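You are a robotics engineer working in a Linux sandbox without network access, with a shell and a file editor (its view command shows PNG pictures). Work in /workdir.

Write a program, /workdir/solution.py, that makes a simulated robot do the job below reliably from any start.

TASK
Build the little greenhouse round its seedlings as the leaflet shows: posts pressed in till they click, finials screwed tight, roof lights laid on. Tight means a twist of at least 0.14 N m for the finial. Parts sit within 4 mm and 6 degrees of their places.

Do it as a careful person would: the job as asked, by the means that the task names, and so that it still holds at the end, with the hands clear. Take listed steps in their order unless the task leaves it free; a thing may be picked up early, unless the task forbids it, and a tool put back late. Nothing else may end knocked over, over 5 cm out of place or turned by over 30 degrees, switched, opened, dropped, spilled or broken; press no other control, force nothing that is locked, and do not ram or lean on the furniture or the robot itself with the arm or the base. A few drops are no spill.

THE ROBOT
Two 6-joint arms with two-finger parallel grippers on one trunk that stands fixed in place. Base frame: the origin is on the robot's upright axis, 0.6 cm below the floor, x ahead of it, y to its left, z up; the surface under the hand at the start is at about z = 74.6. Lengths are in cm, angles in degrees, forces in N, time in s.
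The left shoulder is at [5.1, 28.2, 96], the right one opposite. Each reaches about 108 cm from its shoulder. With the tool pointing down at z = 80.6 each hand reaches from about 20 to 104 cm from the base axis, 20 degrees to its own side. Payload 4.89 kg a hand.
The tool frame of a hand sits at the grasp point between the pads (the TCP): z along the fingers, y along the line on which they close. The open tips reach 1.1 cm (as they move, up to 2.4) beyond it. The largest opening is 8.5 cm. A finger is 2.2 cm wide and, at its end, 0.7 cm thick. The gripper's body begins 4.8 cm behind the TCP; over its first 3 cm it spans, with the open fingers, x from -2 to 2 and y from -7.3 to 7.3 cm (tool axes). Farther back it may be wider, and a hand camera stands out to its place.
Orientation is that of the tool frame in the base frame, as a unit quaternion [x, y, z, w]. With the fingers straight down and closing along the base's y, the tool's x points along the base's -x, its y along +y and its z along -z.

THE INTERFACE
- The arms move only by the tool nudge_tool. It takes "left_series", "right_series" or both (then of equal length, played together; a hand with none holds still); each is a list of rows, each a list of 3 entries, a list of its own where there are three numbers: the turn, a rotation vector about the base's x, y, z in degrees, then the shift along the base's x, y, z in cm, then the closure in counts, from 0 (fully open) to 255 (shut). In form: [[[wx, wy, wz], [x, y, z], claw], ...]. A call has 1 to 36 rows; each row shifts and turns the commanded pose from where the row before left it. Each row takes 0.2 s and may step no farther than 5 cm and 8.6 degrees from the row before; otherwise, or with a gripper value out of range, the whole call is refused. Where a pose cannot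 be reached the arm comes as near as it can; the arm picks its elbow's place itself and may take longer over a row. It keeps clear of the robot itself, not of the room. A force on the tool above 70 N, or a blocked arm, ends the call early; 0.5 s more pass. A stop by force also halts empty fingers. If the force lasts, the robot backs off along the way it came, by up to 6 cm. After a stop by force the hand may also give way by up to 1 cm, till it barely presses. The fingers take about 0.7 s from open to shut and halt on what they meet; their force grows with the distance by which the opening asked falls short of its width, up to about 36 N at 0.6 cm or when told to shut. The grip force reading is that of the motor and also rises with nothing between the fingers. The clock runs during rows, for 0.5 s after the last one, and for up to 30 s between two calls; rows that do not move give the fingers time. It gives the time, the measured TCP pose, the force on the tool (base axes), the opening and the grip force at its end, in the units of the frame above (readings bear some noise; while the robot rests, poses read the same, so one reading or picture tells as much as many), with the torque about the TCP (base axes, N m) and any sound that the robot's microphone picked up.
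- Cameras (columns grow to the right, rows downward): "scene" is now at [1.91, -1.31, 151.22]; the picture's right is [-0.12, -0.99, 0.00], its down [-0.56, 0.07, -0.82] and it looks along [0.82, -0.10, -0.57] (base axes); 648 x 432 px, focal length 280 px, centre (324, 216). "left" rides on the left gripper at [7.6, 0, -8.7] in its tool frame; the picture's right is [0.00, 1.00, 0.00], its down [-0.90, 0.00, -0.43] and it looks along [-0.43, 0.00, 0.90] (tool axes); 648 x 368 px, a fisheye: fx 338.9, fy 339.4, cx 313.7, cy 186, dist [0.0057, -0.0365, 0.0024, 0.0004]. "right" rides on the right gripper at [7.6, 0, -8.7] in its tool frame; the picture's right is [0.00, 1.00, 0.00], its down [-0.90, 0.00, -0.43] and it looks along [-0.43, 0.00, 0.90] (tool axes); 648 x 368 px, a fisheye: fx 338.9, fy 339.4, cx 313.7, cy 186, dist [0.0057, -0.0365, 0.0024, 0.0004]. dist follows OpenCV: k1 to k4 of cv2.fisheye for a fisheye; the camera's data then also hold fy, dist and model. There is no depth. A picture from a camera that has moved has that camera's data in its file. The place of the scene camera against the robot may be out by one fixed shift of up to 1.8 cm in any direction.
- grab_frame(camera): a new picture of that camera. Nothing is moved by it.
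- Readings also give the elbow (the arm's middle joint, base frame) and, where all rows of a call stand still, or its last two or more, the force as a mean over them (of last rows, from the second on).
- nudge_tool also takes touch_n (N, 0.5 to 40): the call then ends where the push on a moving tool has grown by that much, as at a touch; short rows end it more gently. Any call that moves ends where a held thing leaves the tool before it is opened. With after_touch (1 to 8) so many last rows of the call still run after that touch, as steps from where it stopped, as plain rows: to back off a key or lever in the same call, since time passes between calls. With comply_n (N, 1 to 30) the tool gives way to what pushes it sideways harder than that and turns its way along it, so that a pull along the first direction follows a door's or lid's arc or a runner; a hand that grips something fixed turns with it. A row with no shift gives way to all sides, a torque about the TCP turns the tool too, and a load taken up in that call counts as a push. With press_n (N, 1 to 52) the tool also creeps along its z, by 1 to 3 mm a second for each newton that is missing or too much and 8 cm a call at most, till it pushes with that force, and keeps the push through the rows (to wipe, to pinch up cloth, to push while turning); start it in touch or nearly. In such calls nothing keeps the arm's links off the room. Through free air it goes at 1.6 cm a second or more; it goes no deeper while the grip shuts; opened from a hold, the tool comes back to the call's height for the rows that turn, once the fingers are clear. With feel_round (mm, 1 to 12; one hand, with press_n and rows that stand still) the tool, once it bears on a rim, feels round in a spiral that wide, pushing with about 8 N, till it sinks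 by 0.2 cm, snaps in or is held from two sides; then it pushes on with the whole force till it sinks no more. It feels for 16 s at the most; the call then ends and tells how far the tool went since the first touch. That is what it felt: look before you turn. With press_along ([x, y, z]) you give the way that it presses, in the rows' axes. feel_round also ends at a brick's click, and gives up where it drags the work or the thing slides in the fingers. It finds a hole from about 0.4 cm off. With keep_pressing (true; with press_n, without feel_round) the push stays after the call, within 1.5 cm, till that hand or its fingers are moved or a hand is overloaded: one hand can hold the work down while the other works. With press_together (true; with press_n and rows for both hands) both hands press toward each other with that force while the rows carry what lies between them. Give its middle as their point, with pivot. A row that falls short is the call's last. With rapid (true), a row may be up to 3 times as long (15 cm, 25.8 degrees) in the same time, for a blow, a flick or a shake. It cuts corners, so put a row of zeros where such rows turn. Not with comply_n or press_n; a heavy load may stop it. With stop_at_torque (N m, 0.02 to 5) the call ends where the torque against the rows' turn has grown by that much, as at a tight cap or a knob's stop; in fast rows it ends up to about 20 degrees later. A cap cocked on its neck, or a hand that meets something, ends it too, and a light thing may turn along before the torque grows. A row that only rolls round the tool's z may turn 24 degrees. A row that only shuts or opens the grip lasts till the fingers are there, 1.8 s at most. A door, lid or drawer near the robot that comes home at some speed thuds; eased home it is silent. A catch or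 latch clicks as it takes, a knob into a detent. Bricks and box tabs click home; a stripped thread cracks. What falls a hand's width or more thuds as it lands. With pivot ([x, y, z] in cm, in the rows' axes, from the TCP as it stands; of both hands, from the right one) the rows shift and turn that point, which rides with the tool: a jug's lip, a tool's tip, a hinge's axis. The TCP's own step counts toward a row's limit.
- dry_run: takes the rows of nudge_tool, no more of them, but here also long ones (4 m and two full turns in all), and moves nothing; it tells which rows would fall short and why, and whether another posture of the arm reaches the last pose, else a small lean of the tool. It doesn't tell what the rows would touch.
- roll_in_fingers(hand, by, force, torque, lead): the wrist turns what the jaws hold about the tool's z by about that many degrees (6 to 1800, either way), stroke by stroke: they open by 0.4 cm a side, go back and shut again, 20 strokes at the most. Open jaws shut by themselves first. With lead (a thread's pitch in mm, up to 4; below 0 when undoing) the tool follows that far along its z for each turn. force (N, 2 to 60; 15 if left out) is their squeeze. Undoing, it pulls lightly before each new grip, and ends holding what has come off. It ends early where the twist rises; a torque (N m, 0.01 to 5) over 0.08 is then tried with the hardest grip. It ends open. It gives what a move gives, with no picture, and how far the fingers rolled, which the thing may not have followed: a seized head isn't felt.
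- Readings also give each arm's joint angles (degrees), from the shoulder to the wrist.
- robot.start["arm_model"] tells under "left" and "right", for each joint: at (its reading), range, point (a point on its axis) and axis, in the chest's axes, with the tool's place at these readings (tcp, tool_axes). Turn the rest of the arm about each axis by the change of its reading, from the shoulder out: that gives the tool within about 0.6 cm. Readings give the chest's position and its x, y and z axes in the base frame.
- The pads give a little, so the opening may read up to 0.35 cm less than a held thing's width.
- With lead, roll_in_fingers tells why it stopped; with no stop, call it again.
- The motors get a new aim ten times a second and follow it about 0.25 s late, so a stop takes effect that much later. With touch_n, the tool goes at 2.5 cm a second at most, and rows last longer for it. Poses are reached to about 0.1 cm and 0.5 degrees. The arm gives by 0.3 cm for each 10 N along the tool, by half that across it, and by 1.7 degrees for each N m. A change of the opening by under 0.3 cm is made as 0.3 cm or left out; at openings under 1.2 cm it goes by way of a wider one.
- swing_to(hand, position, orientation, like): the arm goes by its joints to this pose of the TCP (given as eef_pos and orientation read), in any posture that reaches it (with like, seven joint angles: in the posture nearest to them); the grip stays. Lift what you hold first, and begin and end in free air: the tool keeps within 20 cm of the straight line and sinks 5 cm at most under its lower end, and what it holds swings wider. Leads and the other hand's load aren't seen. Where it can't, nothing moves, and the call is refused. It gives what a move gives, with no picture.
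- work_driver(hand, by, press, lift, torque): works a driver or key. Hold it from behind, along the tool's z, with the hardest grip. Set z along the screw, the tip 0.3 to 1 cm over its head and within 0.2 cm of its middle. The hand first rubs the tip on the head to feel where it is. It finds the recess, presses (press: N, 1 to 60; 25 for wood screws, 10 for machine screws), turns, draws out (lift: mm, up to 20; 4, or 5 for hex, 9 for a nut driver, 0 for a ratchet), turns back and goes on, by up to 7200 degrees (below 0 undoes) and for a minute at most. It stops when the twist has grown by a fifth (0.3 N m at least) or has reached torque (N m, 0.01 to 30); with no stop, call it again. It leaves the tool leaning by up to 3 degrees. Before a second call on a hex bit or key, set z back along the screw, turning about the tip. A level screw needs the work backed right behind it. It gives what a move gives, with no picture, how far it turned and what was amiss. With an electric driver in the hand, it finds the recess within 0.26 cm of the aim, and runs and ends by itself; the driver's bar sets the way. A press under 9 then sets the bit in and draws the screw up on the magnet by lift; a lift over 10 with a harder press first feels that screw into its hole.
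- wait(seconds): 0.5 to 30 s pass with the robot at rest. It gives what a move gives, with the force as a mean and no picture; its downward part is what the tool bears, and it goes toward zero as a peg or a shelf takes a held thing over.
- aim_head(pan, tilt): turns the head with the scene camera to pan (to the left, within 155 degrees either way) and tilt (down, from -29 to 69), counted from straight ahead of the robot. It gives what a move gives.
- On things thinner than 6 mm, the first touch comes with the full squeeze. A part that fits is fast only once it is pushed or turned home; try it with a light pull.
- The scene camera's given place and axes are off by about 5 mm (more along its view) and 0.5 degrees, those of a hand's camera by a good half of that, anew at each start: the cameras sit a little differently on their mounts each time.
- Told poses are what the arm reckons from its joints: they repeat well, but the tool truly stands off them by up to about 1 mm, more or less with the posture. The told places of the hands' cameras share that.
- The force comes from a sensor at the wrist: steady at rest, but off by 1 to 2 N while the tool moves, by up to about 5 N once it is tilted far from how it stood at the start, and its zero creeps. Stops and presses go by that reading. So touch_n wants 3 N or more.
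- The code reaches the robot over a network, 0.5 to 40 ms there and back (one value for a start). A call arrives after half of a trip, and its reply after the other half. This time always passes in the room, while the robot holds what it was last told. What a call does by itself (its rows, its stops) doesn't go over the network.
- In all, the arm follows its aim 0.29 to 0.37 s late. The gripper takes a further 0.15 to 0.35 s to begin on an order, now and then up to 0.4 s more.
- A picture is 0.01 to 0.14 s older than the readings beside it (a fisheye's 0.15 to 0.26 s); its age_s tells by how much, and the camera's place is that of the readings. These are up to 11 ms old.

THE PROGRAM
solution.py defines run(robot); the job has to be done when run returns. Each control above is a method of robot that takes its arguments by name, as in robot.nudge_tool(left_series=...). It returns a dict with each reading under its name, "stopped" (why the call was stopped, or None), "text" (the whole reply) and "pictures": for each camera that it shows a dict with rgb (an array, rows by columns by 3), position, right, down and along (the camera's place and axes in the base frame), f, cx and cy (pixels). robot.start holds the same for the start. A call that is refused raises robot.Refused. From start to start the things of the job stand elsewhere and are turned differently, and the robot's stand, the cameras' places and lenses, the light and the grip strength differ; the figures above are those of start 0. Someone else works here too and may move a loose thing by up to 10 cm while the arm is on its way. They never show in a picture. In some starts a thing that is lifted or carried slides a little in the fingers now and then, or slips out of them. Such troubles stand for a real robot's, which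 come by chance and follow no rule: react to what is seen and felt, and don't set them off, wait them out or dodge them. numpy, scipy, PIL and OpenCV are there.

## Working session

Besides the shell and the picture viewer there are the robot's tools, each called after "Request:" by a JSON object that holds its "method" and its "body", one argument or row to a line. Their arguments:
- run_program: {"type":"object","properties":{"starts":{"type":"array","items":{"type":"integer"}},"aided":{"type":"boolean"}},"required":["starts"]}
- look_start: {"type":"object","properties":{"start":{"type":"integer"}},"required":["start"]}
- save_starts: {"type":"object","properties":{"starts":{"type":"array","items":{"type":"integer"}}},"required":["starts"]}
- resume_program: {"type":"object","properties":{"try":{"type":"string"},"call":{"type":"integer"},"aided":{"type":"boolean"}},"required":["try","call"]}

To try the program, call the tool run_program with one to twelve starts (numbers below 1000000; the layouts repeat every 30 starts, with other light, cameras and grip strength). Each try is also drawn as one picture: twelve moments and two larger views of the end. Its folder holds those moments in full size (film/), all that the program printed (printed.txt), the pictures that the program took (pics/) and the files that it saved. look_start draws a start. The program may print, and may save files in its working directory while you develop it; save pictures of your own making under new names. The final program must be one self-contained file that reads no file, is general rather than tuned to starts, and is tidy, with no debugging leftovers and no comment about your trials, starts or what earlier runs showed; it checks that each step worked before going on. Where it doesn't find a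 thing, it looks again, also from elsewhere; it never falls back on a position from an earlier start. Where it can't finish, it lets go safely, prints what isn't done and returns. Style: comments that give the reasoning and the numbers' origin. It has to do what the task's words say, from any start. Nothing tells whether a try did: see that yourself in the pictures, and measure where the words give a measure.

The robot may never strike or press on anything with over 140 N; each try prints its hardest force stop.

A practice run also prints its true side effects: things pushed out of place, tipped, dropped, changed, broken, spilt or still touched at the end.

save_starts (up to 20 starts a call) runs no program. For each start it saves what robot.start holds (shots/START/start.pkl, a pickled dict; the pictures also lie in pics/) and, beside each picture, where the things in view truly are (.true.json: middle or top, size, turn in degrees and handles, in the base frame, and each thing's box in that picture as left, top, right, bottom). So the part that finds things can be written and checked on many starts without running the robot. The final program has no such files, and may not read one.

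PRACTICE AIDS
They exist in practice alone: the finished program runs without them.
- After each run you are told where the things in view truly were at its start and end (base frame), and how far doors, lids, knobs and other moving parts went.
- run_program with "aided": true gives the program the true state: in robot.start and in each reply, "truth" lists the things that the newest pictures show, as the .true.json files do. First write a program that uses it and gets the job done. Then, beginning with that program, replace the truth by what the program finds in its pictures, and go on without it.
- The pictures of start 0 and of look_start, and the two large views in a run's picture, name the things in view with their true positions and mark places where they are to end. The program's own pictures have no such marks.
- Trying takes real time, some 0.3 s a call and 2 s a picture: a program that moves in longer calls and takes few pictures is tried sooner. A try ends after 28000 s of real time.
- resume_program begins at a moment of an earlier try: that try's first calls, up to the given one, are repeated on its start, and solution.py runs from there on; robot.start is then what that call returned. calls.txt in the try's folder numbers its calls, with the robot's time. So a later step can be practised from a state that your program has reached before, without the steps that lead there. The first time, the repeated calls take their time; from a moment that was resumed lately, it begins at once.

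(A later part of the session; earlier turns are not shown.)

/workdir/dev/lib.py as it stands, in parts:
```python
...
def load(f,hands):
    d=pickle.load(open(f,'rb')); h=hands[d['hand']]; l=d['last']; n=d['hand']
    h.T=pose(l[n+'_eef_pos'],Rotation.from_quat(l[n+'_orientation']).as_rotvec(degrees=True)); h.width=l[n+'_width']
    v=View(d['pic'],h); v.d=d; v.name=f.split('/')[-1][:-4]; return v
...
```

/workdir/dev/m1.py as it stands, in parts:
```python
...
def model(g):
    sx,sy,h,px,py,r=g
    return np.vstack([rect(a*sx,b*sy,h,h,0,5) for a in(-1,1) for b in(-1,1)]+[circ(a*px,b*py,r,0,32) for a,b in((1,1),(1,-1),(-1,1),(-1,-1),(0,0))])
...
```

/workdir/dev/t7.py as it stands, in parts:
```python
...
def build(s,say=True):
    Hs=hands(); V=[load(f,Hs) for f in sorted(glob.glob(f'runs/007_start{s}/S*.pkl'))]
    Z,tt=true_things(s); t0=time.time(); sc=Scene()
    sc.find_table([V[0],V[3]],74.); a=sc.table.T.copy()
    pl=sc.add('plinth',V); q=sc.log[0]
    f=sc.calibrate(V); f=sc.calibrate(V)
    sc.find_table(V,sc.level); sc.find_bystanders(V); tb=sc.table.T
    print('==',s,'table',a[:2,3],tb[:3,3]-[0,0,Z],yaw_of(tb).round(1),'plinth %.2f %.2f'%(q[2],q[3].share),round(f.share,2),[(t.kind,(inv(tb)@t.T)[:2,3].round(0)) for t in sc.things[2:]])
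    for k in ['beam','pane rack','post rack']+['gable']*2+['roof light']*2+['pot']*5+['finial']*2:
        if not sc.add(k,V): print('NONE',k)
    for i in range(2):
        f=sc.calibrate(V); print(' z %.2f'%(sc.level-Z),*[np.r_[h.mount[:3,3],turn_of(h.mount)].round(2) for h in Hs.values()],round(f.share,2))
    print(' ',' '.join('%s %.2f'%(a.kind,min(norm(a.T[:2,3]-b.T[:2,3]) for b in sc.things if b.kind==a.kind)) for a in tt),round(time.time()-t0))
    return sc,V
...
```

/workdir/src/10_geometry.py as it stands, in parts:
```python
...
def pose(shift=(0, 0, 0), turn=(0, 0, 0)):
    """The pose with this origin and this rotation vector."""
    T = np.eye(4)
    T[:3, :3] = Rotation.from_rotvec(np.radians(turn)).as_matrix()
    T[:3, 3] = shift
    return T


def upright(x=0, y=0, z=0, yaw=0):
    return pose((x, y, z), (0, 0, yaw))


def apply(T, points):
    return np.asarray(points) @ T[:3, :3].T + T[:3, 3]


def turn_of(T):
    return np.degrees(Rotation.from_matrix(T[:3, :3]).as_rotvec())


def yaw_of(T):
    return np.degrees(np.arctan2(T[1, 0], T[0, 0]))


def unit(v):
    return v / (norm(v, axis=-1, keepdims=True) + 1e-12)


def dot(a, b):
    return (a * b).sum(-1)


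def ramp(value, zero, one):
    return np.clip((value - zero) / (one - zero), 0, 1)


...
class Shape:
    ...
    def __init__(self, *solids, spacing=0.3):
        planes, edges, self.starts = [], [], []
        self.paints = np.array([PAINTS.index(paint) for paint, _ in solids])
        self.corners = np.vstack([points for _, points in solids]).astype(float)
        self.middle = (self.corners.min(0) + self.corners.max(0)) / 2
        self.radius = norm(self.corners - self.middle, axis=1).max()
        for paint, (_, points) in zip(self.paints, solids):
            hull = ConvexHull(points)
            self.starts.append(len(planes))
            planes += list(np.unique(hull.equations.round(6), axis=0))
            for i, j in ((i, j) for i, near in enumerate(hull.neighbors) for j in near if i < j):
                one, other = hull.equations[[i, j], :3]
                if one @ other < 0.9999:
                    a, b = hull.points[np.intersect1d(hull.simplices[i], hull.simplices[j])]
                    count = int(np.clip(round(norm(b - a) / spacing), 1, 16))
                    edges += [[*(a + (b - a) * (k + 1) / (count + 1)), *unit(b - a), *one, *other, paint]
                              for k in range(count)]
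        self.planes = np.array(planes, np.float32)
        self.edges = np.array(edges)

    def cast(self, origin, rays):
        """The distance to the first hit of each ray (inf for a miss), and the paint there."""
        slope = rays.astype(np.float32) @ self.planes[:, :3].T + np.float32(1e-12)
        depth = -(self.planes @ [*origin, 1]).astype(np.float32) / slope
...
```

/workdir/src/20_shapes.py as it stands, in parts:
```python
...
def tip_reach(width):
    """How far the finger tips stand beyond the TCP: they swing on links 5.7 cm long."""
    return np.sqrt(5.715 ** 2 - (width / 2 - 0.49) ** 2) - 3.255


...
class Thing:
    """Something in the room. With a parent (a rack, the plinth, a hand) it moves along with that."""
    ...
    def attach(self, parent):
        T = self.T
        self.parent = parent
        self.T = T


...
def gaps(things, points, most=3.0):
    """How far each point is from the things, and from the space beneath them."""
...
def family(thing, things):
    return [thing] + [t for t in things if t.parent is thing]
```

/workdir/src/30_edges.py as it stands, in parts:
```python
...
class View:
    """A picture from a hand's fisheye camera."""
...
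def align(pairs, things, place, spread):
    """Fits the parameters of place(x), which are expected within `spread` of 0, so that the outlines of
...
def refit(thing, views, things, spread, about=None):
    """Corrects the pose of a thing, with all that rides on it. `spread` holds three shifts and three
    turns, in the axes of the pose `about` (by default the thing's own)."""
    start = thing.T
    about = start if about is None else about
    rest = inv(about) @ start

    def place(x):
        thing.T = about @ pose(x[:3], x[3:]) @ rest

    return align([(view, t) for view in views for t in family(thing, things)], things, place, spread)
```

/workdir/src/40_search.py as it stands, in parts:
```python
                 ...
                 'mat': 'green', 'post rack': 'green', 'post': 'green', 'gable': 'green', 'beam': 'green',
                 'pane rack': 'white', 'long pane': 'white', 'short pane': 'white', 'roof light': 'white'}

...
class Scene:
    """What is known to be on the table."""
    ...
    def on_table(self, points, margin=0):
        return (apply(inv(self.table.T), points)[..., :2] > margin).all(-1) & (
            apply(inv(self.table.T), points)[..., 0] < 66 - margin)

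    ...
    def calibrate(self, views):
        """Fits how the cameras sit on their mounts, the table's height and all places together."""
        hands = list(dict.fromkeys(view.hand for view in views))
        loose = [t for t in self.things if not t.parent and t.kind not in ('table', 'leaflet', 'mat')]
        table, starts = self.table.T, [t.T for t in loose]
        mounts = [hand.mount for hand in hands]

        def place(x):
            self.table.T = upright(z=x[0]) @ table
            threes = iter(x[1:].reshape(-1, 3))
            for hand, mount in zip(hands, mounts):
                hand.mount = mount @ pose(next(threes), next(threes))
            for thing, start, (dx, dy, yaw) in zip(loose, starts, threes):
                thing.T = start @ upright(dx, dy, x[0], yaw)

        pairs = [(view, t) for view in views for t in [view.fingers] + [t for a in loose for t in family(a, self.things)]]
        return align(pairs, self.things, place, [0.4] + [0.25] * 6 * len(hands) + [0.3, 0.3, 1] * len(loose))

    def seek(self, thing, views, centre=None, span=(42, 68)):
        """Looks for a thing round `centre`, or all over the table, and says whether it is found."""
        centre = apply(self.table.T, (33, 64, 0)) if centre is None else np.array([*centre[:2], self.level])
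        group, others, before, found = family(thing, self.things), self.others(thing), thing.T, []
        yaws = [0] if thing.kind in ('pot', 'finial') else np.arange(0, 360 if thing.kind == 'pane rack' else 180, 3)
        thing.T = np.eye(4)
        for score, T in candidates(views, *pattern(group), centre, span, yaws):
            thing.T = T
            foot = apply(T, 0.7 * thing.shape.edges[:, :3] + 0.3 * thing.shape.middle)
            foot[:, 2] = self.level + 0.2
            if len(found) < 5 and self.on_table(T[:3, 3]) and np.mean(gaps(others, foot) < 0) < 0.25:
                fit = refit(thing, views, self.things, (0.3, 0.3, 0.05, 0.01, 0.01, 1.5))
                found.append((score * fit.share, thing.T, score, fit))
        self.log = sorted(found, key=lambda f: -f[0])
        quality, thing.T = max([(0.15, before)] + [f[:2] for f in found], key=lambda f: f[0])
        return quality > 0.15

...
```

```bash
cd /workdir && df -h . | tail -1; ls -la runs/007_start16/pics | head -5; python - <<'E'
s=open('src/40_search.py').read()
s=s.replace("t.kind not in ('table', 'leaflet', 'mat')]","t is not self.table]")
s=s.replace("""        pairs = [(view, t) for view in views for t in [view.fingers] + [t for a in loose for t in family(a, self.things)]]
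""","""        crisp = [t for t in self.things if t.kind not in ('table', 'leaflet', 'mat', 'pot', 'finial')]
        pairs = [(view, t) for view in views for t in [view.fingers, *crisp]]
""")
s=s.replace("(0.3, 0.3, 0.05, 0.01, 0.01, 1.5)","(0.3, 0.3, 0, 0, 0, 1.5)")
open('src/40_search.py','w').write(s)
s=open('src/30_edges.py').read()
s=s.replace("""    return align([(view, t) for view in views for t in family(thing, things)], things, place, spread)""","""    riders = [t for t in family(thing, things) if t is thing or t.kind != 'pot']     # pots sit loosely
    return align([(view, t) for view in views for t in riders], things, place, spread)""")
open('src/30_edges.py','w').write(s)
E
cat > src/50_arm.py <<'E'

# ---------------------------------------------------------------- the arms

SIDES = {'left': 1, 'right': -1}
FULL_STRETCH = 80.8         # upper arm and forearm together are 81.7 long
DOWN = pose(turn=(0, 180, 0))


def arm_base(side):
    return np.array([6, 42 * side, 96])


def posture(side, T):
    """For tool poses: the distance from shoulder to wrist, the last joint's angle, and the three wrist
    joints' places. The link lengths are those of the robot's arm model."""
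    x, z = T[..., :3, 0], T[..., :3, 2]
    third = T[..., :3, 3] - 24.2 * z
    dx, dy = np.moveaxis((third - arm_base(side))[..., :2], -1, 0)
    swing = np.arctan2(dy, dx) + side * np.arcsin(np.minimum(1, 13.4 / np.hypot(dx, dy)))
    aside = np.stack([-np.sin(swing), np.cos(swing), 0 * swing], -1)
    back = unit(np.cross(aside, z))
    second = third + 10 * back
    first = second + 13.4 * side * aside
    roll = np.degrees(np.arctan2(dot(np.cross(back, x), z), dot(back, x)))
    return norm(first - arm_base(side), axis=-1), roll, np.stack([first, second, third], -2)


def raised(T, height):
    return upright(z=height) @ T


def within_reach(side, T):
    """The pose, drawn toward the shoulder if the arm is too short for it."""
    step = upright(*0.2 * unit((arm_base(side) - T[:3, 3])[:2]))
    for _ in range(300):
        if posture(side, T)[0] <= FULL_STRETCH:
            break
        T = step @ T
    return T


def between(side, start, end, step):
    """Poses along a straight line, no more than a row apart; the last joint keeps off its stop."""
    rolls = posture(side, start)[1], posture(side, end)[1]
    count = max(1, int(np.ceil(norm(end[:3, 3] - start[:3, 3]) / step)), int(abs(rolls[1] - rolls[0]) / 9))
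    while True:
        way = [start]
        for share in np.arange(1, count + 1) / count:
            T = start + share * (end - start)
            z = T[:3, 2] = unit(T[:3, 2])
            wrist = posture(side, T)[2]
            x = apply(pose(turn=z * np.interp(share, (0, 1), rolls)), unit(wrist[1] - wrist[2]))
            T[:3, :2] = np.column_stack([x, np.cross(z, x)])
            way.append(T)
        if all(norm(turn_of(b @ inv(a))) < 8.4 for a, b in zip(way, way[1:])):
            return way[1:]
        count += 1


def gripper_points(shut, opened):
    """Points on the fingers, between two openings, and half a cm outside the rest of the hand."""
    tip, y = tip_reach(shut), opened / 2
    fingers = [(x, b, z) for x in (-1.1, -0.4, 0.4, 1.1) for b, z in (
        (y, tip), (y + 0.8, tip), (y + 1.4, tip - 0.7), (y + 1.5, tip - 2.2))]
    links = [(x, b, z) for x in (-2.2, -0.8, 0.8, 2.2) for b, z in (
        (y + 0.8, tip - 3.7), (y + 2, tip - 3.6), (y + 3.4, tip - 3.8), (y / 2 + 5, -4), (7.2, -6.5))]
    body = [(4.3 * np.cos(a), 4.3 * np.sin(a), z) for a in np.arange(12) * np.pi / 6 for z in (-7.5, -12, -17)]
    camera = itertools.product((-6.5, 6, 8.2, 10.3), (-2.8, -1, 1, 2.8), (-7.4, -12.5))
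    return np.array([(x, i * b, z) for x, b, z in fingers + links for i in BOTH] + body + list(camera))


WRIST_HOUSING = 6.5 * np.array([(0, 0, -1)] + [(r * np.cos(a), r * np.sin(a), z) for a in np.arange(8) * np.pi / 4
                                               for r, z in ((0.7, -0.7), (1, 0))])


def arm_points(side, T, points):
    return np.vstack([apply(T, points), *(posture(side, T)[2][:, None] + WRIST_HOUSING)])


class Trouble(Exception):
    """A step has not worked."""


class Hand:
    def __init__(self, robot, name):
        self.robot, self.name, self.side = robot, name, SIDES[name]
        self.mount = np.eye(4)      # the camera's true pose against its told one
        self.closure, self.load = 0, None
        self.note(robot.start)

    def note(self, reply):
        self.reply = reply
        turn = Rotation.from_quat(reply[self.name + '_orientation']).as_rotvec(degrees=True)
        self.T = pose(reply[self.name + '_eef_pos'], turn)
        self.width = reply[self.name + '_width']
        self.force = np.array(reply[self.name + '_force'])
        return reply['stopped']

    def play(self, way, **options):
        """Runs through the poses, a row each; returns why it stopped early, if so. The rows start from
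        the measured pose, so every move also makes good what the one before missed."""
        rows = [[turn_of(b @ inv(a)).tolist(), (b - a)[:3, 3].tolist(), self.closure]
                for a, b in zip([self.T, *way], way)]
        for first in range(0, len(rows), 36):
            stopped = self.note(self.robot.nudge_tool(**{self.name + '_series': rows[first:first + 36]}, **options))
            if stopped:
                return stopped

    def move(self, *stations, step=3.5):
        """A move through free air, with a last row to come to rest in."""
        way = [T for a, b in zip([self.T, *stations], stations) for T in between(self.side, a, b, step)]
        stopped = self.play(way + way[-1:])
        if stopped:
            raise Trouble(stopped)

    def feel(self, goal, step=0.15, force=4):
        """A slow move that ends at a touch; says whether it touched."""
        return bool(self.play(between(self.side, self.T, goal, step), touch_n=force))

    def settle(self, goal, points=((0, 0, 0),), within=0.06):
        """Corrects until these points, in the tool's frame, are where the goal has them."""
        for _ in range(4):
            if norm((apply(goal, points) - apply(self.T, points)) * (1, 1, 0.4), axis=1).max() < within:
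                break
            self.play(between(self.side, self.T, goal, 2))

    def open_to(self, width):
        self.closure = int(np.clip(round(255 * (1 - width / 8.5)), 0, 255))
        self.play([self.T])

    def look(self):
        return View(self.robot.grab_frame(camera=self.name)['pictures'][self.name], self)

E
cat > src/60_plan.py <<'E'

# ---------------------------------------------------------------- planning

class Handling:
    """How a kind of part is held.

    folds: how many turns about its upright leave it looking the same.
    entry: how far it slides down into its place.
    low:   the height above its foot that the finger tips go down to.
    bite:  how far above the tips it is pinched.
    spots: where it can be pinched: x, y, the side that the camera is on, and its width there.
    """

    def __init__(self, folds, entry, low, bite, spots, tilts=(0, 10, 20, 30)):
        self.entry = entry
        self.turns = np.array([upright(yaw=360 * k / folds) for k in range(folds)])
        self.grasps, self.widths, self.tilts = [], [], []
        for (x, y, yaw, width), tilt in itertools.product(spots, tilts):
            # Tilting about the closing line brings the wrist nearer; a shallow pinch then
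            # moves toward the pads' lower corner.
            T, tip = upright(x, y, 0, yaw + 180) @ pose(turn=(0, -tilt, 0)) @ DOWN, tip_reach(width)
            T[:2, 3] -= T[:2, :3] @ (max(0, 1.1 - bite) * min(1, tilt / 30), 0, tip - bite)
            T[2, 3] = low - T[2, :3] @ (1.1, 0, tip)
            self.grasps.append(T)
            self.widths.append(width)
            self.tilts.append(tilt)


# Long parts are pinched off their middle, so that the camera, 7.7 cm to the side, sees one end go in.
FAR = (0, 10, 20, 30, 40)
HANDLING = {
    'plinth': Handling(2, 0, 1.5, 0.5, [(6, 0, yaw, 2) for yaw in (0, 180)] + [
        (9.6, y, yaw, 3.6) for y in (-2.8, 2.8) for yaw in (90, 270)], (0, 10, 20)),
    'pot': Handling(24, 1.2, 2.2, 1.2, [(0, 0, 0, 4.22)], FAR),
    'post': Handling(4, 1.2, 7.0, 1.5, [(0, 0, 0, 1.8)]),
    'long pane': Handling(2, 10, 7.0, 1.5, [(5.75, 0, 0, 0.4)]),
    'short pane': Handling(2, 10, 7.0, 1.5, [(2.25, 0, 0, 0.4)]),
    'gable': Handling(2, 0.8, 1.4, 1.4, [(1.5, 0, 0, 1.8)]),
    'beam': Handling(2, 1.9, 0.25, 0.4, [(3.2, 0, 0, 2.4)]),
    'finial': Handling(24, 0.9, 0.3, 0.45, [(0, 0, 0, 2.2)], FAR),
    'roof light': Handling(2, 1.2, 1.5, 0.6, [(0, 0, yaw, 1.47) for yaw in range(0, 180, 30)], FAR),
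}
SLOPE = pose((0, 4.38, EAVES + 2.86), (-30, 0, 0)) @ upright(z=-0.6)
# The leaflet's steps: the kind of part, and its places on the plinth.
STEPS = {
    'pot': [upright(x, y, DECK - 1.2) for x, y in SEATS],
    'post': [upright(x, y, DECK) for x, y in SOCKETS],
    'long pane': [upright(0, 6.3 * i, DECK) for i in BOTH],
    'short pane': [upright(9.8 * i, 0, DECK, 90) for i in BOTH],
    'gable': [upright(9.8 * i, 0, EAVES, 90) for i in BOTH],
    'beam': [upright(0, 0, RIDGE)],
    'finial': [upright(9.8 * i, 0, RIDGE + 1) for i in BOTH],
    'roof light': [SLOPE, upright(yaw=180) @ SLOPE],
}
APPROACH = 4.5      # from this far above a grasp the open fingers are clear of any part


def efforts(scene, kind, poses, building=False):
    """How awkward it is to hold a part at each of these poses, by pose, arm, grasp and turn of the
    part; inf where the arm is too short, or would meet the wall."""
    handling = HANDLING[kind]
    poses = np.asarray(poses)[:, None] @ handling.turns
    result = np.empty((len(poses), 2, len(handling.grasps), len(handling.turns)), np.float32)
    for g, (grasp, pinch_tilt) in enumerate(zip(handling.grasps, handling.tilts)):
        T = raised(poses @ grasp, max(APPROACH, handling.entry + 2) if building else APPROACH)
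        tilt = np.degrees(np.arccos(np.clip(-T[..., 2, 2], -1, 1)))
        for a, side in enumerate(SIDES.values()):
            stretch, roll, wrist = posture(side, T)
            cost = (tilt / 25) ** 2 + pinch_tilt / 40 + abs(roll) / 300 + 1.5 * ramp(stretch, 76, 80) ** 2
            cost[(stretch > FULL_STRETCH - 0.6) | (abs(roll) > 160) | (tilt > 45)
                 | (apply(inv(scene.table.T), wrist)[..., 1].min(-1) < 6)] = np.inf
            # A finial is screwed about the tool's axis, so that has to be its own.
            result[:, a, g] = np.inf if building and kind == 'finial' and pinch_tilt else cost
    return result


def crowding(things, side, T, width, slack):
    """The cost of having little room round the hand; inf if it would touch."""
    points = arm_points(side, T, gripper_points(width, width + 2 * slack))
    gap = gaps([t for t in things if t.kind != 'table'], points).min()
    return np.inf if gap < 0.12 or gaps(things[:1], points).min() < 0.1 else 3 * ramp(gap, 1.2, 0) ** 2


def cheapest(costs, extra, most=400):
    """The index with the least cost + extra(index), and that sum. Extras are dear, so few are asked for."""
    best = None, np.inf
    for flat in np.argsort(costs, axis=None)[:most]:
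        index = np.unravel_index(flat, np.shape(costs))
        if costs[index] >= best[1]:
            break
        best = min(best, (index, costs[index] + extra(*index)), key=lambda b: b[1])
    return best


class Carry:
    """The best arm and grasp to bring a part from one pose to another; cost is inf if there is none.
    A slide keeps the part's ends as they are, where a carry may swap them."""

    def __init__(self, scene, part, start, end, building=False, slide=False, busy=None):
        handling, things = HANDLING[part.kind], scene.others(part)
        costs = [efforts(scene, part.kind, [start])[0], efforts(scene, part.kind, [end], building)[0]]
        if slide:
            costs = [sum(costs) / 2] * 2
        chosen = {}

        def extra(a, g):
            def room(T, slack):
                return crowding(things, list(SIDES.values())[a], T @ handling.grasps[g], handling.widths[g], slack)

            take = cheapest(costs[0][a, g], lambda t: room(start @ handling.turns[t], 0.7))
            put = take if slide else cheapest(costs[1][a, g], lambda t: room(end @ handling.turns[t], 0.5))
            chosen[a, g] = take[0], put[0]
            return take[1] + put[1] - least[a, g]

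        least = costs[0].min(-1) + costs[1].min(-1)
        index, self.cost = cheapest(least + [[0.7 * (name != busy)] for name in SIDES], extra)
        if index:
            self.arm = list(SIDES)[index[0]]
            self.grasp, self.width = handling.grasps[index[1]], handling.widths[index[1]]
            self.take_turn, self.put_turn = (handling.turns[t] for t in chosen[index])


def footprint(scene, things, move=np.eye(4)):
    """Points round the things, just above the table, after this move."""
    points = np.vstack([apply(move @ t.T, t.shape.rim) for t in things])
    points[:, 2] = scene.level + 0.1
    return points


def in_the_way(scene, thing, goal, margin=1.2):
    """What a thing would meet or crowd if it slid to the goal, and the points it sweeps."""
    start, turn = thing.T, yaw_of(inv(thing.T) @ goal)
    moves = [pose(share * (goal - start)[:3, 3]) @ start @ upright(yaw=share * turn) @ inv(start)
             for share in np.linspace(0, 1, 9)]
    swept = [footprint(scene, family(thing, scene.things), move) for move in moves]
    met = [t for t in scene.others(thing, scene.table)
           if sideways_gap(t, np.vstack(swept)) < min(margin, sideways_gap(t, swept[0]) - 0.05)]
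    return met, np.vstack(swept)


def sideways_gap(thing, points):
    """The least distance, seen from above, between a thing and the points."""
    hull = ConvexHull(apply(thing.T, thing.shape.corners)[:, :2], qhull_options='QJ').equations
    return (points[:, :2] @ hull[:, :2].T + hull[:, 2]).max(1).min()


def spare_place(scene, part, goals, avoid):
    """A free place on the table, off the points to avoid, that a part can be brought to and from
    which it can go on to one of its goals."""
    yaws = [0] if len(HANDLING[part.kind].turns) > 4 else range(0, 180, 30)
    spots = np.array([scene.table.T @ upright(x, y, 0, yaw)
                      for x in np.arange(4, 42, 2) for y in np.arange(10, 116, 2) for yaw in yaws])
    others = scene.others(part, scene.table)

    def room(T):
        stand_in = Thing(part.kind, T)
        foot = footprint(scene, [stand_in])
        near = [t for t in others if norm((apply(t.T, t.shape.middle) - T[:3, 3])[:2]) < t.shape.radius + part.shape.radius + 4]
        gap = min([sideways_gap(stand_in, avoid)] + [sideways_gap(t, foot) for t in near])
        return np.inf if gap < 1.2 else 2 * ramp(gap, 4, 1)

    spots = spots[[scene.on_table(apply(T, part.shape.corners), 2.5).all() and norm((T - part.T)[:2, 3]) > 1 for T in spots]]
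    there = efforts(scene, part.kind, spots).min(-1)
    now = efforts(scene, part.kind, [part.T]).min(-1)
    later = efforts(scene, part.kind, goals, building=True).min((0, -1))
    costs = (now + there).min((1, 2)) + (there + later).min((1, 2)) + norm(spots[:, :2, 3] - part.T[:2, 3], axis=1) / 30

    def extra(i):
        cost = room(spots[i])
        return cost if cost == np.inf else cost + Carry(scene, part, part.T, spots[i]).cost - (now[0] + there[i]).min()

    index, _ = cheapest(costs, extra, 4000)
    return index and spots[index]


def shifts(thing, xs, ys, yaws):
    """Poses round a thing's own, and the cost of moving it so far."""
    grid = np.array(list(itertools.product(xs, ys, yaws)))
    poses = np.array([upright(x, y) @ thing.T @ upright(yaw=yaw) for x, y, yaw in grid])
    return poses, norm(grid[:, :2], axis=1) / 3 + abs(grid[:, 2]) / 45 + 2 * grid.any(1)


def best_shift(scene, thing, handle, poses, costs):
    """The best of these poses that a thing can be slid to by its handle, once loose parts are cleared."""
    def extra(i):
        if np.allclose(poses[i], thing.T):
            return 0
        met, swept = in_the_way(scene, thing, poses[i])
        if not scene.on_table(swept, 1.5).all() or any(t.parent or t.kind not in STEPS for t in met):
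            return np.inf
        return 4 * len(met) + Carry(scene, handle, handle.T, poses[i] @ inv(thing.T) @ handle.T, slide=True).cost / 3

    index, _ = cheapest(costs, extra, 3000)
    return index and poses[index]


def building_site(scene, plinth):
    """Where the plinth has to stand for the arms to reach every place on it."""
    sites, costs = shifts(plinth, range(-26, 4, 2), range(-10, 26, 2), range(-75, 91, 15))
    for kind, places in STEPS.items():
        parts = [t.T for t in scene.things if t.kind == kind]
        take = np.minimum(efforts(scene, kind, parts).min(-1), 4).mean(0) if parts else np.zeros((2, 1))
        if kind == 'post' or 'pane' in kind:
            # These cannot be stood on the table to change hands; the rack can at best be drawn nearer.
            nearest = [t.T for t in scene.things if t.kind == kind.replace('long', 'short')]
            reached = np.isfinite(efforts(scene, kind, [upright(-4) @ T for T in nearest] if 'pane' in kind else nearest).min(-1))
            take = take + 30 * ~reached.all(0)
        for place in places[:1] if kind == 'pot' else places:
            put = efforts(scene, kind, sites @ place, building=True).min(-1)
            costs = costs + (take + put).min((1, 2)) / 2
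    return best_shift(scene, plinth, plinth, sites, costs)


def rack_site(scene, handle, house):
    """Where the pane rack has to be drawn, by the pane that serves as its handle, for all panes to be reached."""
    rack = handle.parent
    sites, costs = shifts(rack, range(-14, 2), range(-6, 22, 2), range(-40, 71, 10))
    for pane in family(rack, scene.things)[1:]:
        take = efforts(scene, pane.kind, sites @ pane.local).min(-1)
        for put in efforts(scene, pane.kind, house @ np.array(STEPS[pane.kind]), building=True).min(-1):
            costs = costs + (take + put).min((1, 2)) / 8
    return best_shift(scene, rack, handle, sites, costs)

E
python - <<'E'
s=open('/workdir/src/10_geometry.py').read()
s=s.replace("""        self.edges = np.array(edges)
""","""        self.edges = np.array(edges)
        # A thinned-out set of edge points and corners, for keeping clear of other things.
        points = np.vstack([self.corners, self.edges[:, :3]])
        self.rim = points[np.unique(np.floor(points / 1.1), axis=0, return_index=True)[1]]
""")
open('/workdir/src/10_geometry.py','w').write(s)
s=open('/workdir/dev/t7.py').read()
s=s.replace("    f=sc.calibrate(V); f=sc.calibrate(V)\n","    refit(pl,V,sc.things,(.3,.3,1,0,0,1)); sc.table.T=raised(sc.table.T,pl.T[2,3]-sc.level); f=sc.calibrate(V)\n")
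s=s.replace("    for i in range(2):\n","    for i in range(1):\n").replace("print(' ',' '.join('%s %.2f'%(a.kind,min(","print(' ',' '.join('%s%.2f'%(a.kind[:2],min(")
open('/workdir/dev/t7.py','w').write(s)
E
time python dev/t7.py
```

```text
/dev/vda        252G  1.7G   80G   3% /
total 3652
drwxr-xr-x 2 agent agent   4096 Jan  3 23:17 .
drwxr-xr-x 4 agent agent   4096 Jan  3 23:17 ..
-rw-r--r-- 1 agent agent    271 Jan  1  1970 000_left.json
-rw-r--r-- 1 agent agent 315663 Jan  1  1970 000_left.png
== 1 table [ 61.2 -65.2] [ 60.8   -64.4    -0.152] 1.5 plinth 0.77 0.62 0.87 [('leaflet', array([48., 70.])), ('mat', array([ 22., 129.]))]
 z -0.03 [-0.31  0.19  0.23 -0.17  0.55 -0.03] [-0.1   0.03 -0.13  0.04  0.33  0.4 ] 0.86
  pl0.03 po0.25 po0.48 po0.30 po0.21 po0.33 lo0.03 sh0.06 lo0.03 sh0.05 ga0.03 ro0.11 ga0.07 ro0.11 be0.05 po0.18 12
== 2 table [ 52.4 -68.8] [ 52.    -70.8    -0.328] -5.5 plinth 0.63 0.24 0.89 [('leaflet', array([47., 65.])), ('mat', array([ 22., 129.]))]
 z -0.08 [-0.    0.16 -0.57 -0.06 -0.05  0.  ] [ 0.1   0.14 -0.24 -0.14 -0.26  0.21] 0.81
  pl0.10 po0.37 po0.24 po0.47 po0.30 po0.39 lo0.01 sh0.09 lo0.04 sh0.06 ga0.01 ro0.15 ga0.03 ro0.08 be0.16 po0.15 12
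== 4 table [ 62.8 -68. ] [ 62.8   -68.8    -0.284] 2.5 plinth 0.76 0.76 0.85 [('leaflet', array([44., 74.])), ('mat', array([ 22., 129.]))]
 z -0.12 [-0.02 -0.09 -0.12 -0.27  0.1  -0.04] [-0.06  0.09 -0.04 -0.09 -0.07 -0.09] 0.82
  pl0.12 po0.36 po0.36 po0.32 po0.32 po0.19 lo0.20 sh0.13 lo0.12 sh0.14 ga0.13 ro0.15 ga0.17 ro0.16 be0.19 po0.09 11
== 7 table [ 50.8 -71.6] [ 51.2   -70.     -0.265] -6.5 plinth 0.73 0.70 0.88 [('leaflet', array([47., 64.])), ('mat', array([ 22., 129.]))]
 z -0.05 [-0.33  0.31 -0.11 -0.07 -0.03 -0.04] [ 0.26 -0.24  0.03 -0.26  0.27  0.13] 0.84
  pl0.17 po0.45 po0.47 po0.33 po0.33 po0.41 lo0.11 sh0.11 lo0.18 sh0.09 ga0.06 ro0.16 ga0.06 ro0.17 be0.11 po0.03 11
== 8 table [ 64.4 -65.2] [ 65.6  -67.6   -0.37] 4.5 plinth 0.71 0.30 0.85 [('leaflet', array([46., 64.])), ('mat', array([ 22., 130.]))]
 z -0.17 [ 0.15  0.08  0.01 -0.07  0.24  0.33] [-0.04  0.09 -0.6  -0.27  0.    0.  ] 0.83
  pl0.11 po0.45 po0.45 po0.46 po0.36 po0.39 lo0.12 sh0.11 lo0.11 sh0.12 ga0.03 ro0.15 ga0.26 ro0.17 be0.04 po0.18 11
== 10 table [ 54.4 -78.8] [ 54.    -79.2    -0.375] -3.5 plinth 0.71 0.40 0.87 [('leaflet', array([45., 63.])), ('mat', array([ 22., 129.]))]
 z -0.20 [-0.19  0.33  0.11  0.08  0.11 -0.3 ] [ 0.13  0.11  0.05  0.25  0.02 -0.05] 0.84
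  pl0.22 po0.40 po0.28 po0.55 po0.26 po0.47 lo0.11 sh0.13 lo0.12 sh0.07 ga0.14 ro0.14 ga0.06 ro0.15 be0.20 po0.16 11
== 11 table [ 61.2 -64. ] [ 61.6  -64.4   -0.71] 1.5 plinth 0.62 0.31 0.77 [('leaflet', array([46., 74.])), ('mat', array([ 22., 130.]))]
 z -0.16 [-0.03  0.12  0.14 -0.03 -0.13  0.14] [0.56 0.09 0.16 0.22 0.13 0.28] 0.78
  pl0.06 po0.14 po0.16 po0.06 po0.27 po0.11 lo0.16 sh0.10 lo0.13 sh0.09 ga0.01 ro0.06 ga0.05 ro0.06 be0.14 po0.05 11
== 13 table [ 49.6 -78.4] [ 50.    -78.     -0.488] -6.0 plinth 0.69 0.45 0.86 [('leaflet', array([47., 64.])), ('mat', array([ 22., 130.]))]
 z -0.18 [ 0.05 -0.    0.02  0.1   0.39 -0.12] [ 0.12  0.12  0.38  0.   -0.05  0.12] 0.81
  pl0.07 po0.36 po0.30 po0.54 po0.44 po0.45 lo0.05 sh0.12 lo0.04 sh0.11 ga0.16 ro0.13 ga0.04 ro0.17 be0.08 po0.04 11
== 16 table [ 64.4 -56.8] [ 64.4   -56.8    -0.286] 5.5 plinth 0.76 0.68 0.87 [('leaflet', array([45., 68.])), ('mat', array([ 22., 129.]))]
 z -0.18 [-0.23  0.    0.55  0.23 -0.   -0.57] [ 0.33  0.24 -0.1   0.12 -0.19 -0.04] 0.85
  pl0.10 po0.32 po0.28 po0.21 po0.34 po0.17 lo0.12 sh0.13 lo0.12 sh0.13 ga0.11 ro0.23 ga0.15 ro0.29 be0.17 po0.30 11
== 17 table [ 52.8 -83.6] [ 53.6   -84.      0.019] -3.5 plinth 0.76 0.73 0.87 [('leaflet', array([48., 67.])), ('mat', array([ 22., 129.]))]
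 z 0.02 [-0.06 -0.13  0.04  0.19  0.29 -0.24] [-0.    0.05 -0.19 -0.18  0.12 -0.18] 0.83
  pl0.14 po0.42 po0.38 po0.29 po0.37 po0.37 lo0.19 sh0.11 lo0.13 sh0.18 ga0.15 ro0.18 ga0.08 ro0.19 be0.11 po0.07 11
real	1m53.937s
user	2m35.179s
sys	0m1.819s
```

```bash
cd /workdir && cat > dev/t9.py <<'E'
from lib import *
D=pickle.load(open('dev/scenes.pkl','rb'))
def scene_of(s):
    sc=Scene(); sc.things=[Thing(k,T) for k,T,p in D[s]]; sc.table=sc.things[0]
    for t,(k,T,p) in zip(sc.things,D[s]):
        if p: t.attach(sc.things[p])
    return sc
def d(a,b): return '(%.0f,%.0f|%.0f)'%(*(b-a)[:2,3],yaw_of(inv(a)@b))
def tl(c,k): h=HANDLING[k]; return '%s%d'%(c.arm[0],[t for g,t in zip(h.grasps,h.tilts) if g is c.grasp][0])
if __name__=='__main__':
  for s in map(int,sys.argv[1:]) if sys.argv[1:] else D:
    sc=scene_of(s); t0=time.time(); pl=[t for t in sc.things if t.kind=='plinth'][0]
    site=building_site(sc,pl)
    if site is None: print(s,'NO SITE'); continue
    met,sw=in_the_way(sc,pl,site); print('==',s,'site',d(pl.T,site),[t.kind for t in met],'%.0fs'%(time.time()-t0),end=' ')
    for t in met:
        T=spare_place(sc,t,site@np.array(STEPS[t.kind]),sw); print('clear',T is not None and d(t.T,T),end=' ')
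        if T is not None: t.T=T
    pl.T=site
    for k,places in STEPS.items():
        if k=='long pane':
            rack=[t for t in sc.things if t.kind=='pane rack'][0]; h=family(rack,sc.things)[1]; T=rack_site(sc,h,pl.T)
            print('RACK',T is not None and (d(rack.T,T),[t.kind for t in in_the_way(sc,rack,T)[0]]),end=' ')
            if T is not None: rack.T=T
        print(k,end=':')
        for p in places:
            parts=[t for t in sc.things if t.kind==k and t.parent is not pl]
            c,t=min([(Carry(sc,t,t.T,pl.T@p,True),t) for t in parts],key=lambda a:a[0].cost)
            if c.cost==np.inf:
                T=spare_place(sc,t,[pl.T@p],footprint(sc,[pl])); print('relay',T is not None and d(t.T,T),end='')
                if T is not None: t.T=T; c=Carry(sc,t,t.T,pl.T@p,True)
            print(tl(c,k)+'/%.0f'%c.cost if c.cost<np.inf else 'FAIL',end=' ')
            t.attach(pl); t.local=p
    print('%.0fs'%(time.time()-t0))
E
time python dev/t9.py
```

```text
== 1 site (-2,0|15) [] 3s pot:r0/1 r0/1 r0/2 r10/2 r40/9 post:l20/3 l0/1 l0/1 l0/1 RACK ('(0,0|20)', []) long pane:l0/2 l0/2 short pane:l0/2 l0/1 gable:r0/1 l0/1 beam:relay FalseFAIL finial:r0/2 relay (-11,-1|1)l0/2 roof light:r0/2 r40/7 18s
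== 2 site (-6,4|75) [] 8s pot:r0/1 r0/1 r0/2 r10/2 r0/2 post:l20/4 l0/1 l10/2 l0/1 RACK ('(0,2|-40)', []) long pane:relay (-25,-41|140)r0/2 l10/4 short pane:l10/3 l0/1 gable:l10/3 l0/1 beam:r0/1 finial:r0/3 l0/5 roof light:r0/2 r40/6 11s
== 4 site (-4,2|-45) [] 10s pot:r0/1 r0/1 r0/2 r10/2 r0/2 post:r20/4 l0/2 l0/1 l0/1 RACK ('(0,0|10)', []) long pane:l10/5 l20/5 short pane:l10/4 l0/1 gable:r0/1 l0/1 beam:l0/3 finial:r0/3 l0/5 roof light:r0/2 r40/7 10s
== 7 site (-12,0|-0) ['beam'] 7s clear (26,-50|15) pot:r0/1 r0/1 r0/2 r0/1 r10/2 post:l10/2 l0/1 l0/1 l0/1 RACK ('(0,0|60)', []) long pane:l0/2 l10/3 short pane:l0/1 l0/2 gable:l0/1 l0/1 beam:r0/1 finial:r0/2 r0/5 roof light:r0/2 r20/3 11s
== 8 site (-6,4|15) [] 8s pot:r0/1 r0/1 r0/2 l0/1 r0/2 post:r20/4 l0/2 l0/2 l0/1 RACK ('(0,0|-0)', []) long pane:l10/5 l10/4 short pane:l20/6 l0/1 gable:r0/1 l0/2 beam:l10/3 finial:r0/2 relay (-5,1|5)l0/2 roof light:r0/2 relay FalseFAIL 10s
== 10 site (0,0|-0) [] 2s pot:r0/1 r0/1 r0/2 r0/1 r10/3 post:r0/2 r10/3 l20/3 l0/1 RACK ('(1,0|-30)', []) long pane:r20/6 r30/8 short pane:r20/6 l20/5 gable:r0/1 r0/2 beam:r0/1 finial:r0/2 relay (-4,-3|-4)r0/3 roof light:r0/2 r30/4 6s
== 11 site (-16,6|-15) ['beam', 'pot'] 9s clear (7,-55|49) clear (-0,-32|1) pot:r0/1 r0/1 r0/2 r10/2 r0/2 post:l10/2 l0/1 l0/1 l0/1 RACK ('(1,0|20)', []) long pane:l0/2 l20/5 short pane:l0/1 l0/1 gable:l0/2 l0/2 beam:r0/1 finial:l0/3 relay (2,10|1)l0/3 roof light:r0/2 r30/4 29s
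== 13 site (-6,0|-15) [] 4s pot:r0/1 r0/1 r0/2 r0/1 r0/2 post:r0/2 r0/1 l0/1 l0/1 RACK ('(1,0|-40)', []) long pane:r20/7 r30/6 short pane:relay (-22,4|-175)r0/1 l0/3 gable:r0/2 l0/1 beam:relay FalseFAIL finial:r0/2 l0/3 roof light:r0/2 r20/3 17s
== 16 site (0,0|-0) [] 1s pot:l0/1 l0/1 r0/2 r20/4 l30/6 post:l10/2 l0/1 l0/1 l0/1 RACK ('(0,0|0)', []) long pane:l0/2 l0/2 short pane:l0/1 l0/1 gable:l0/2 l0/2 beam:l0/1 finial:l0/3 l0/2 roof light:r0/2 relay (-20,2|83)l30/6 7s
== 17 site (-6,2|0) [] 2s pot:r0/1 r0/1 r0/2 r0/1 r0/2 post:r0/1 r0/1 r10/2 l10/2 RACK ('(0,0|-40)', []) long pane:r10/4 r20/4 short pane:r20/5 r20/4 gable:r0/2 l20/3 beam:r0/4 finial:r0/2 relay (-3,-1|-4)r0/3 roof light:r0/2 r20/3 27s
real	2m25.942s
user	2m25.235s
sys	0m0.868s
```

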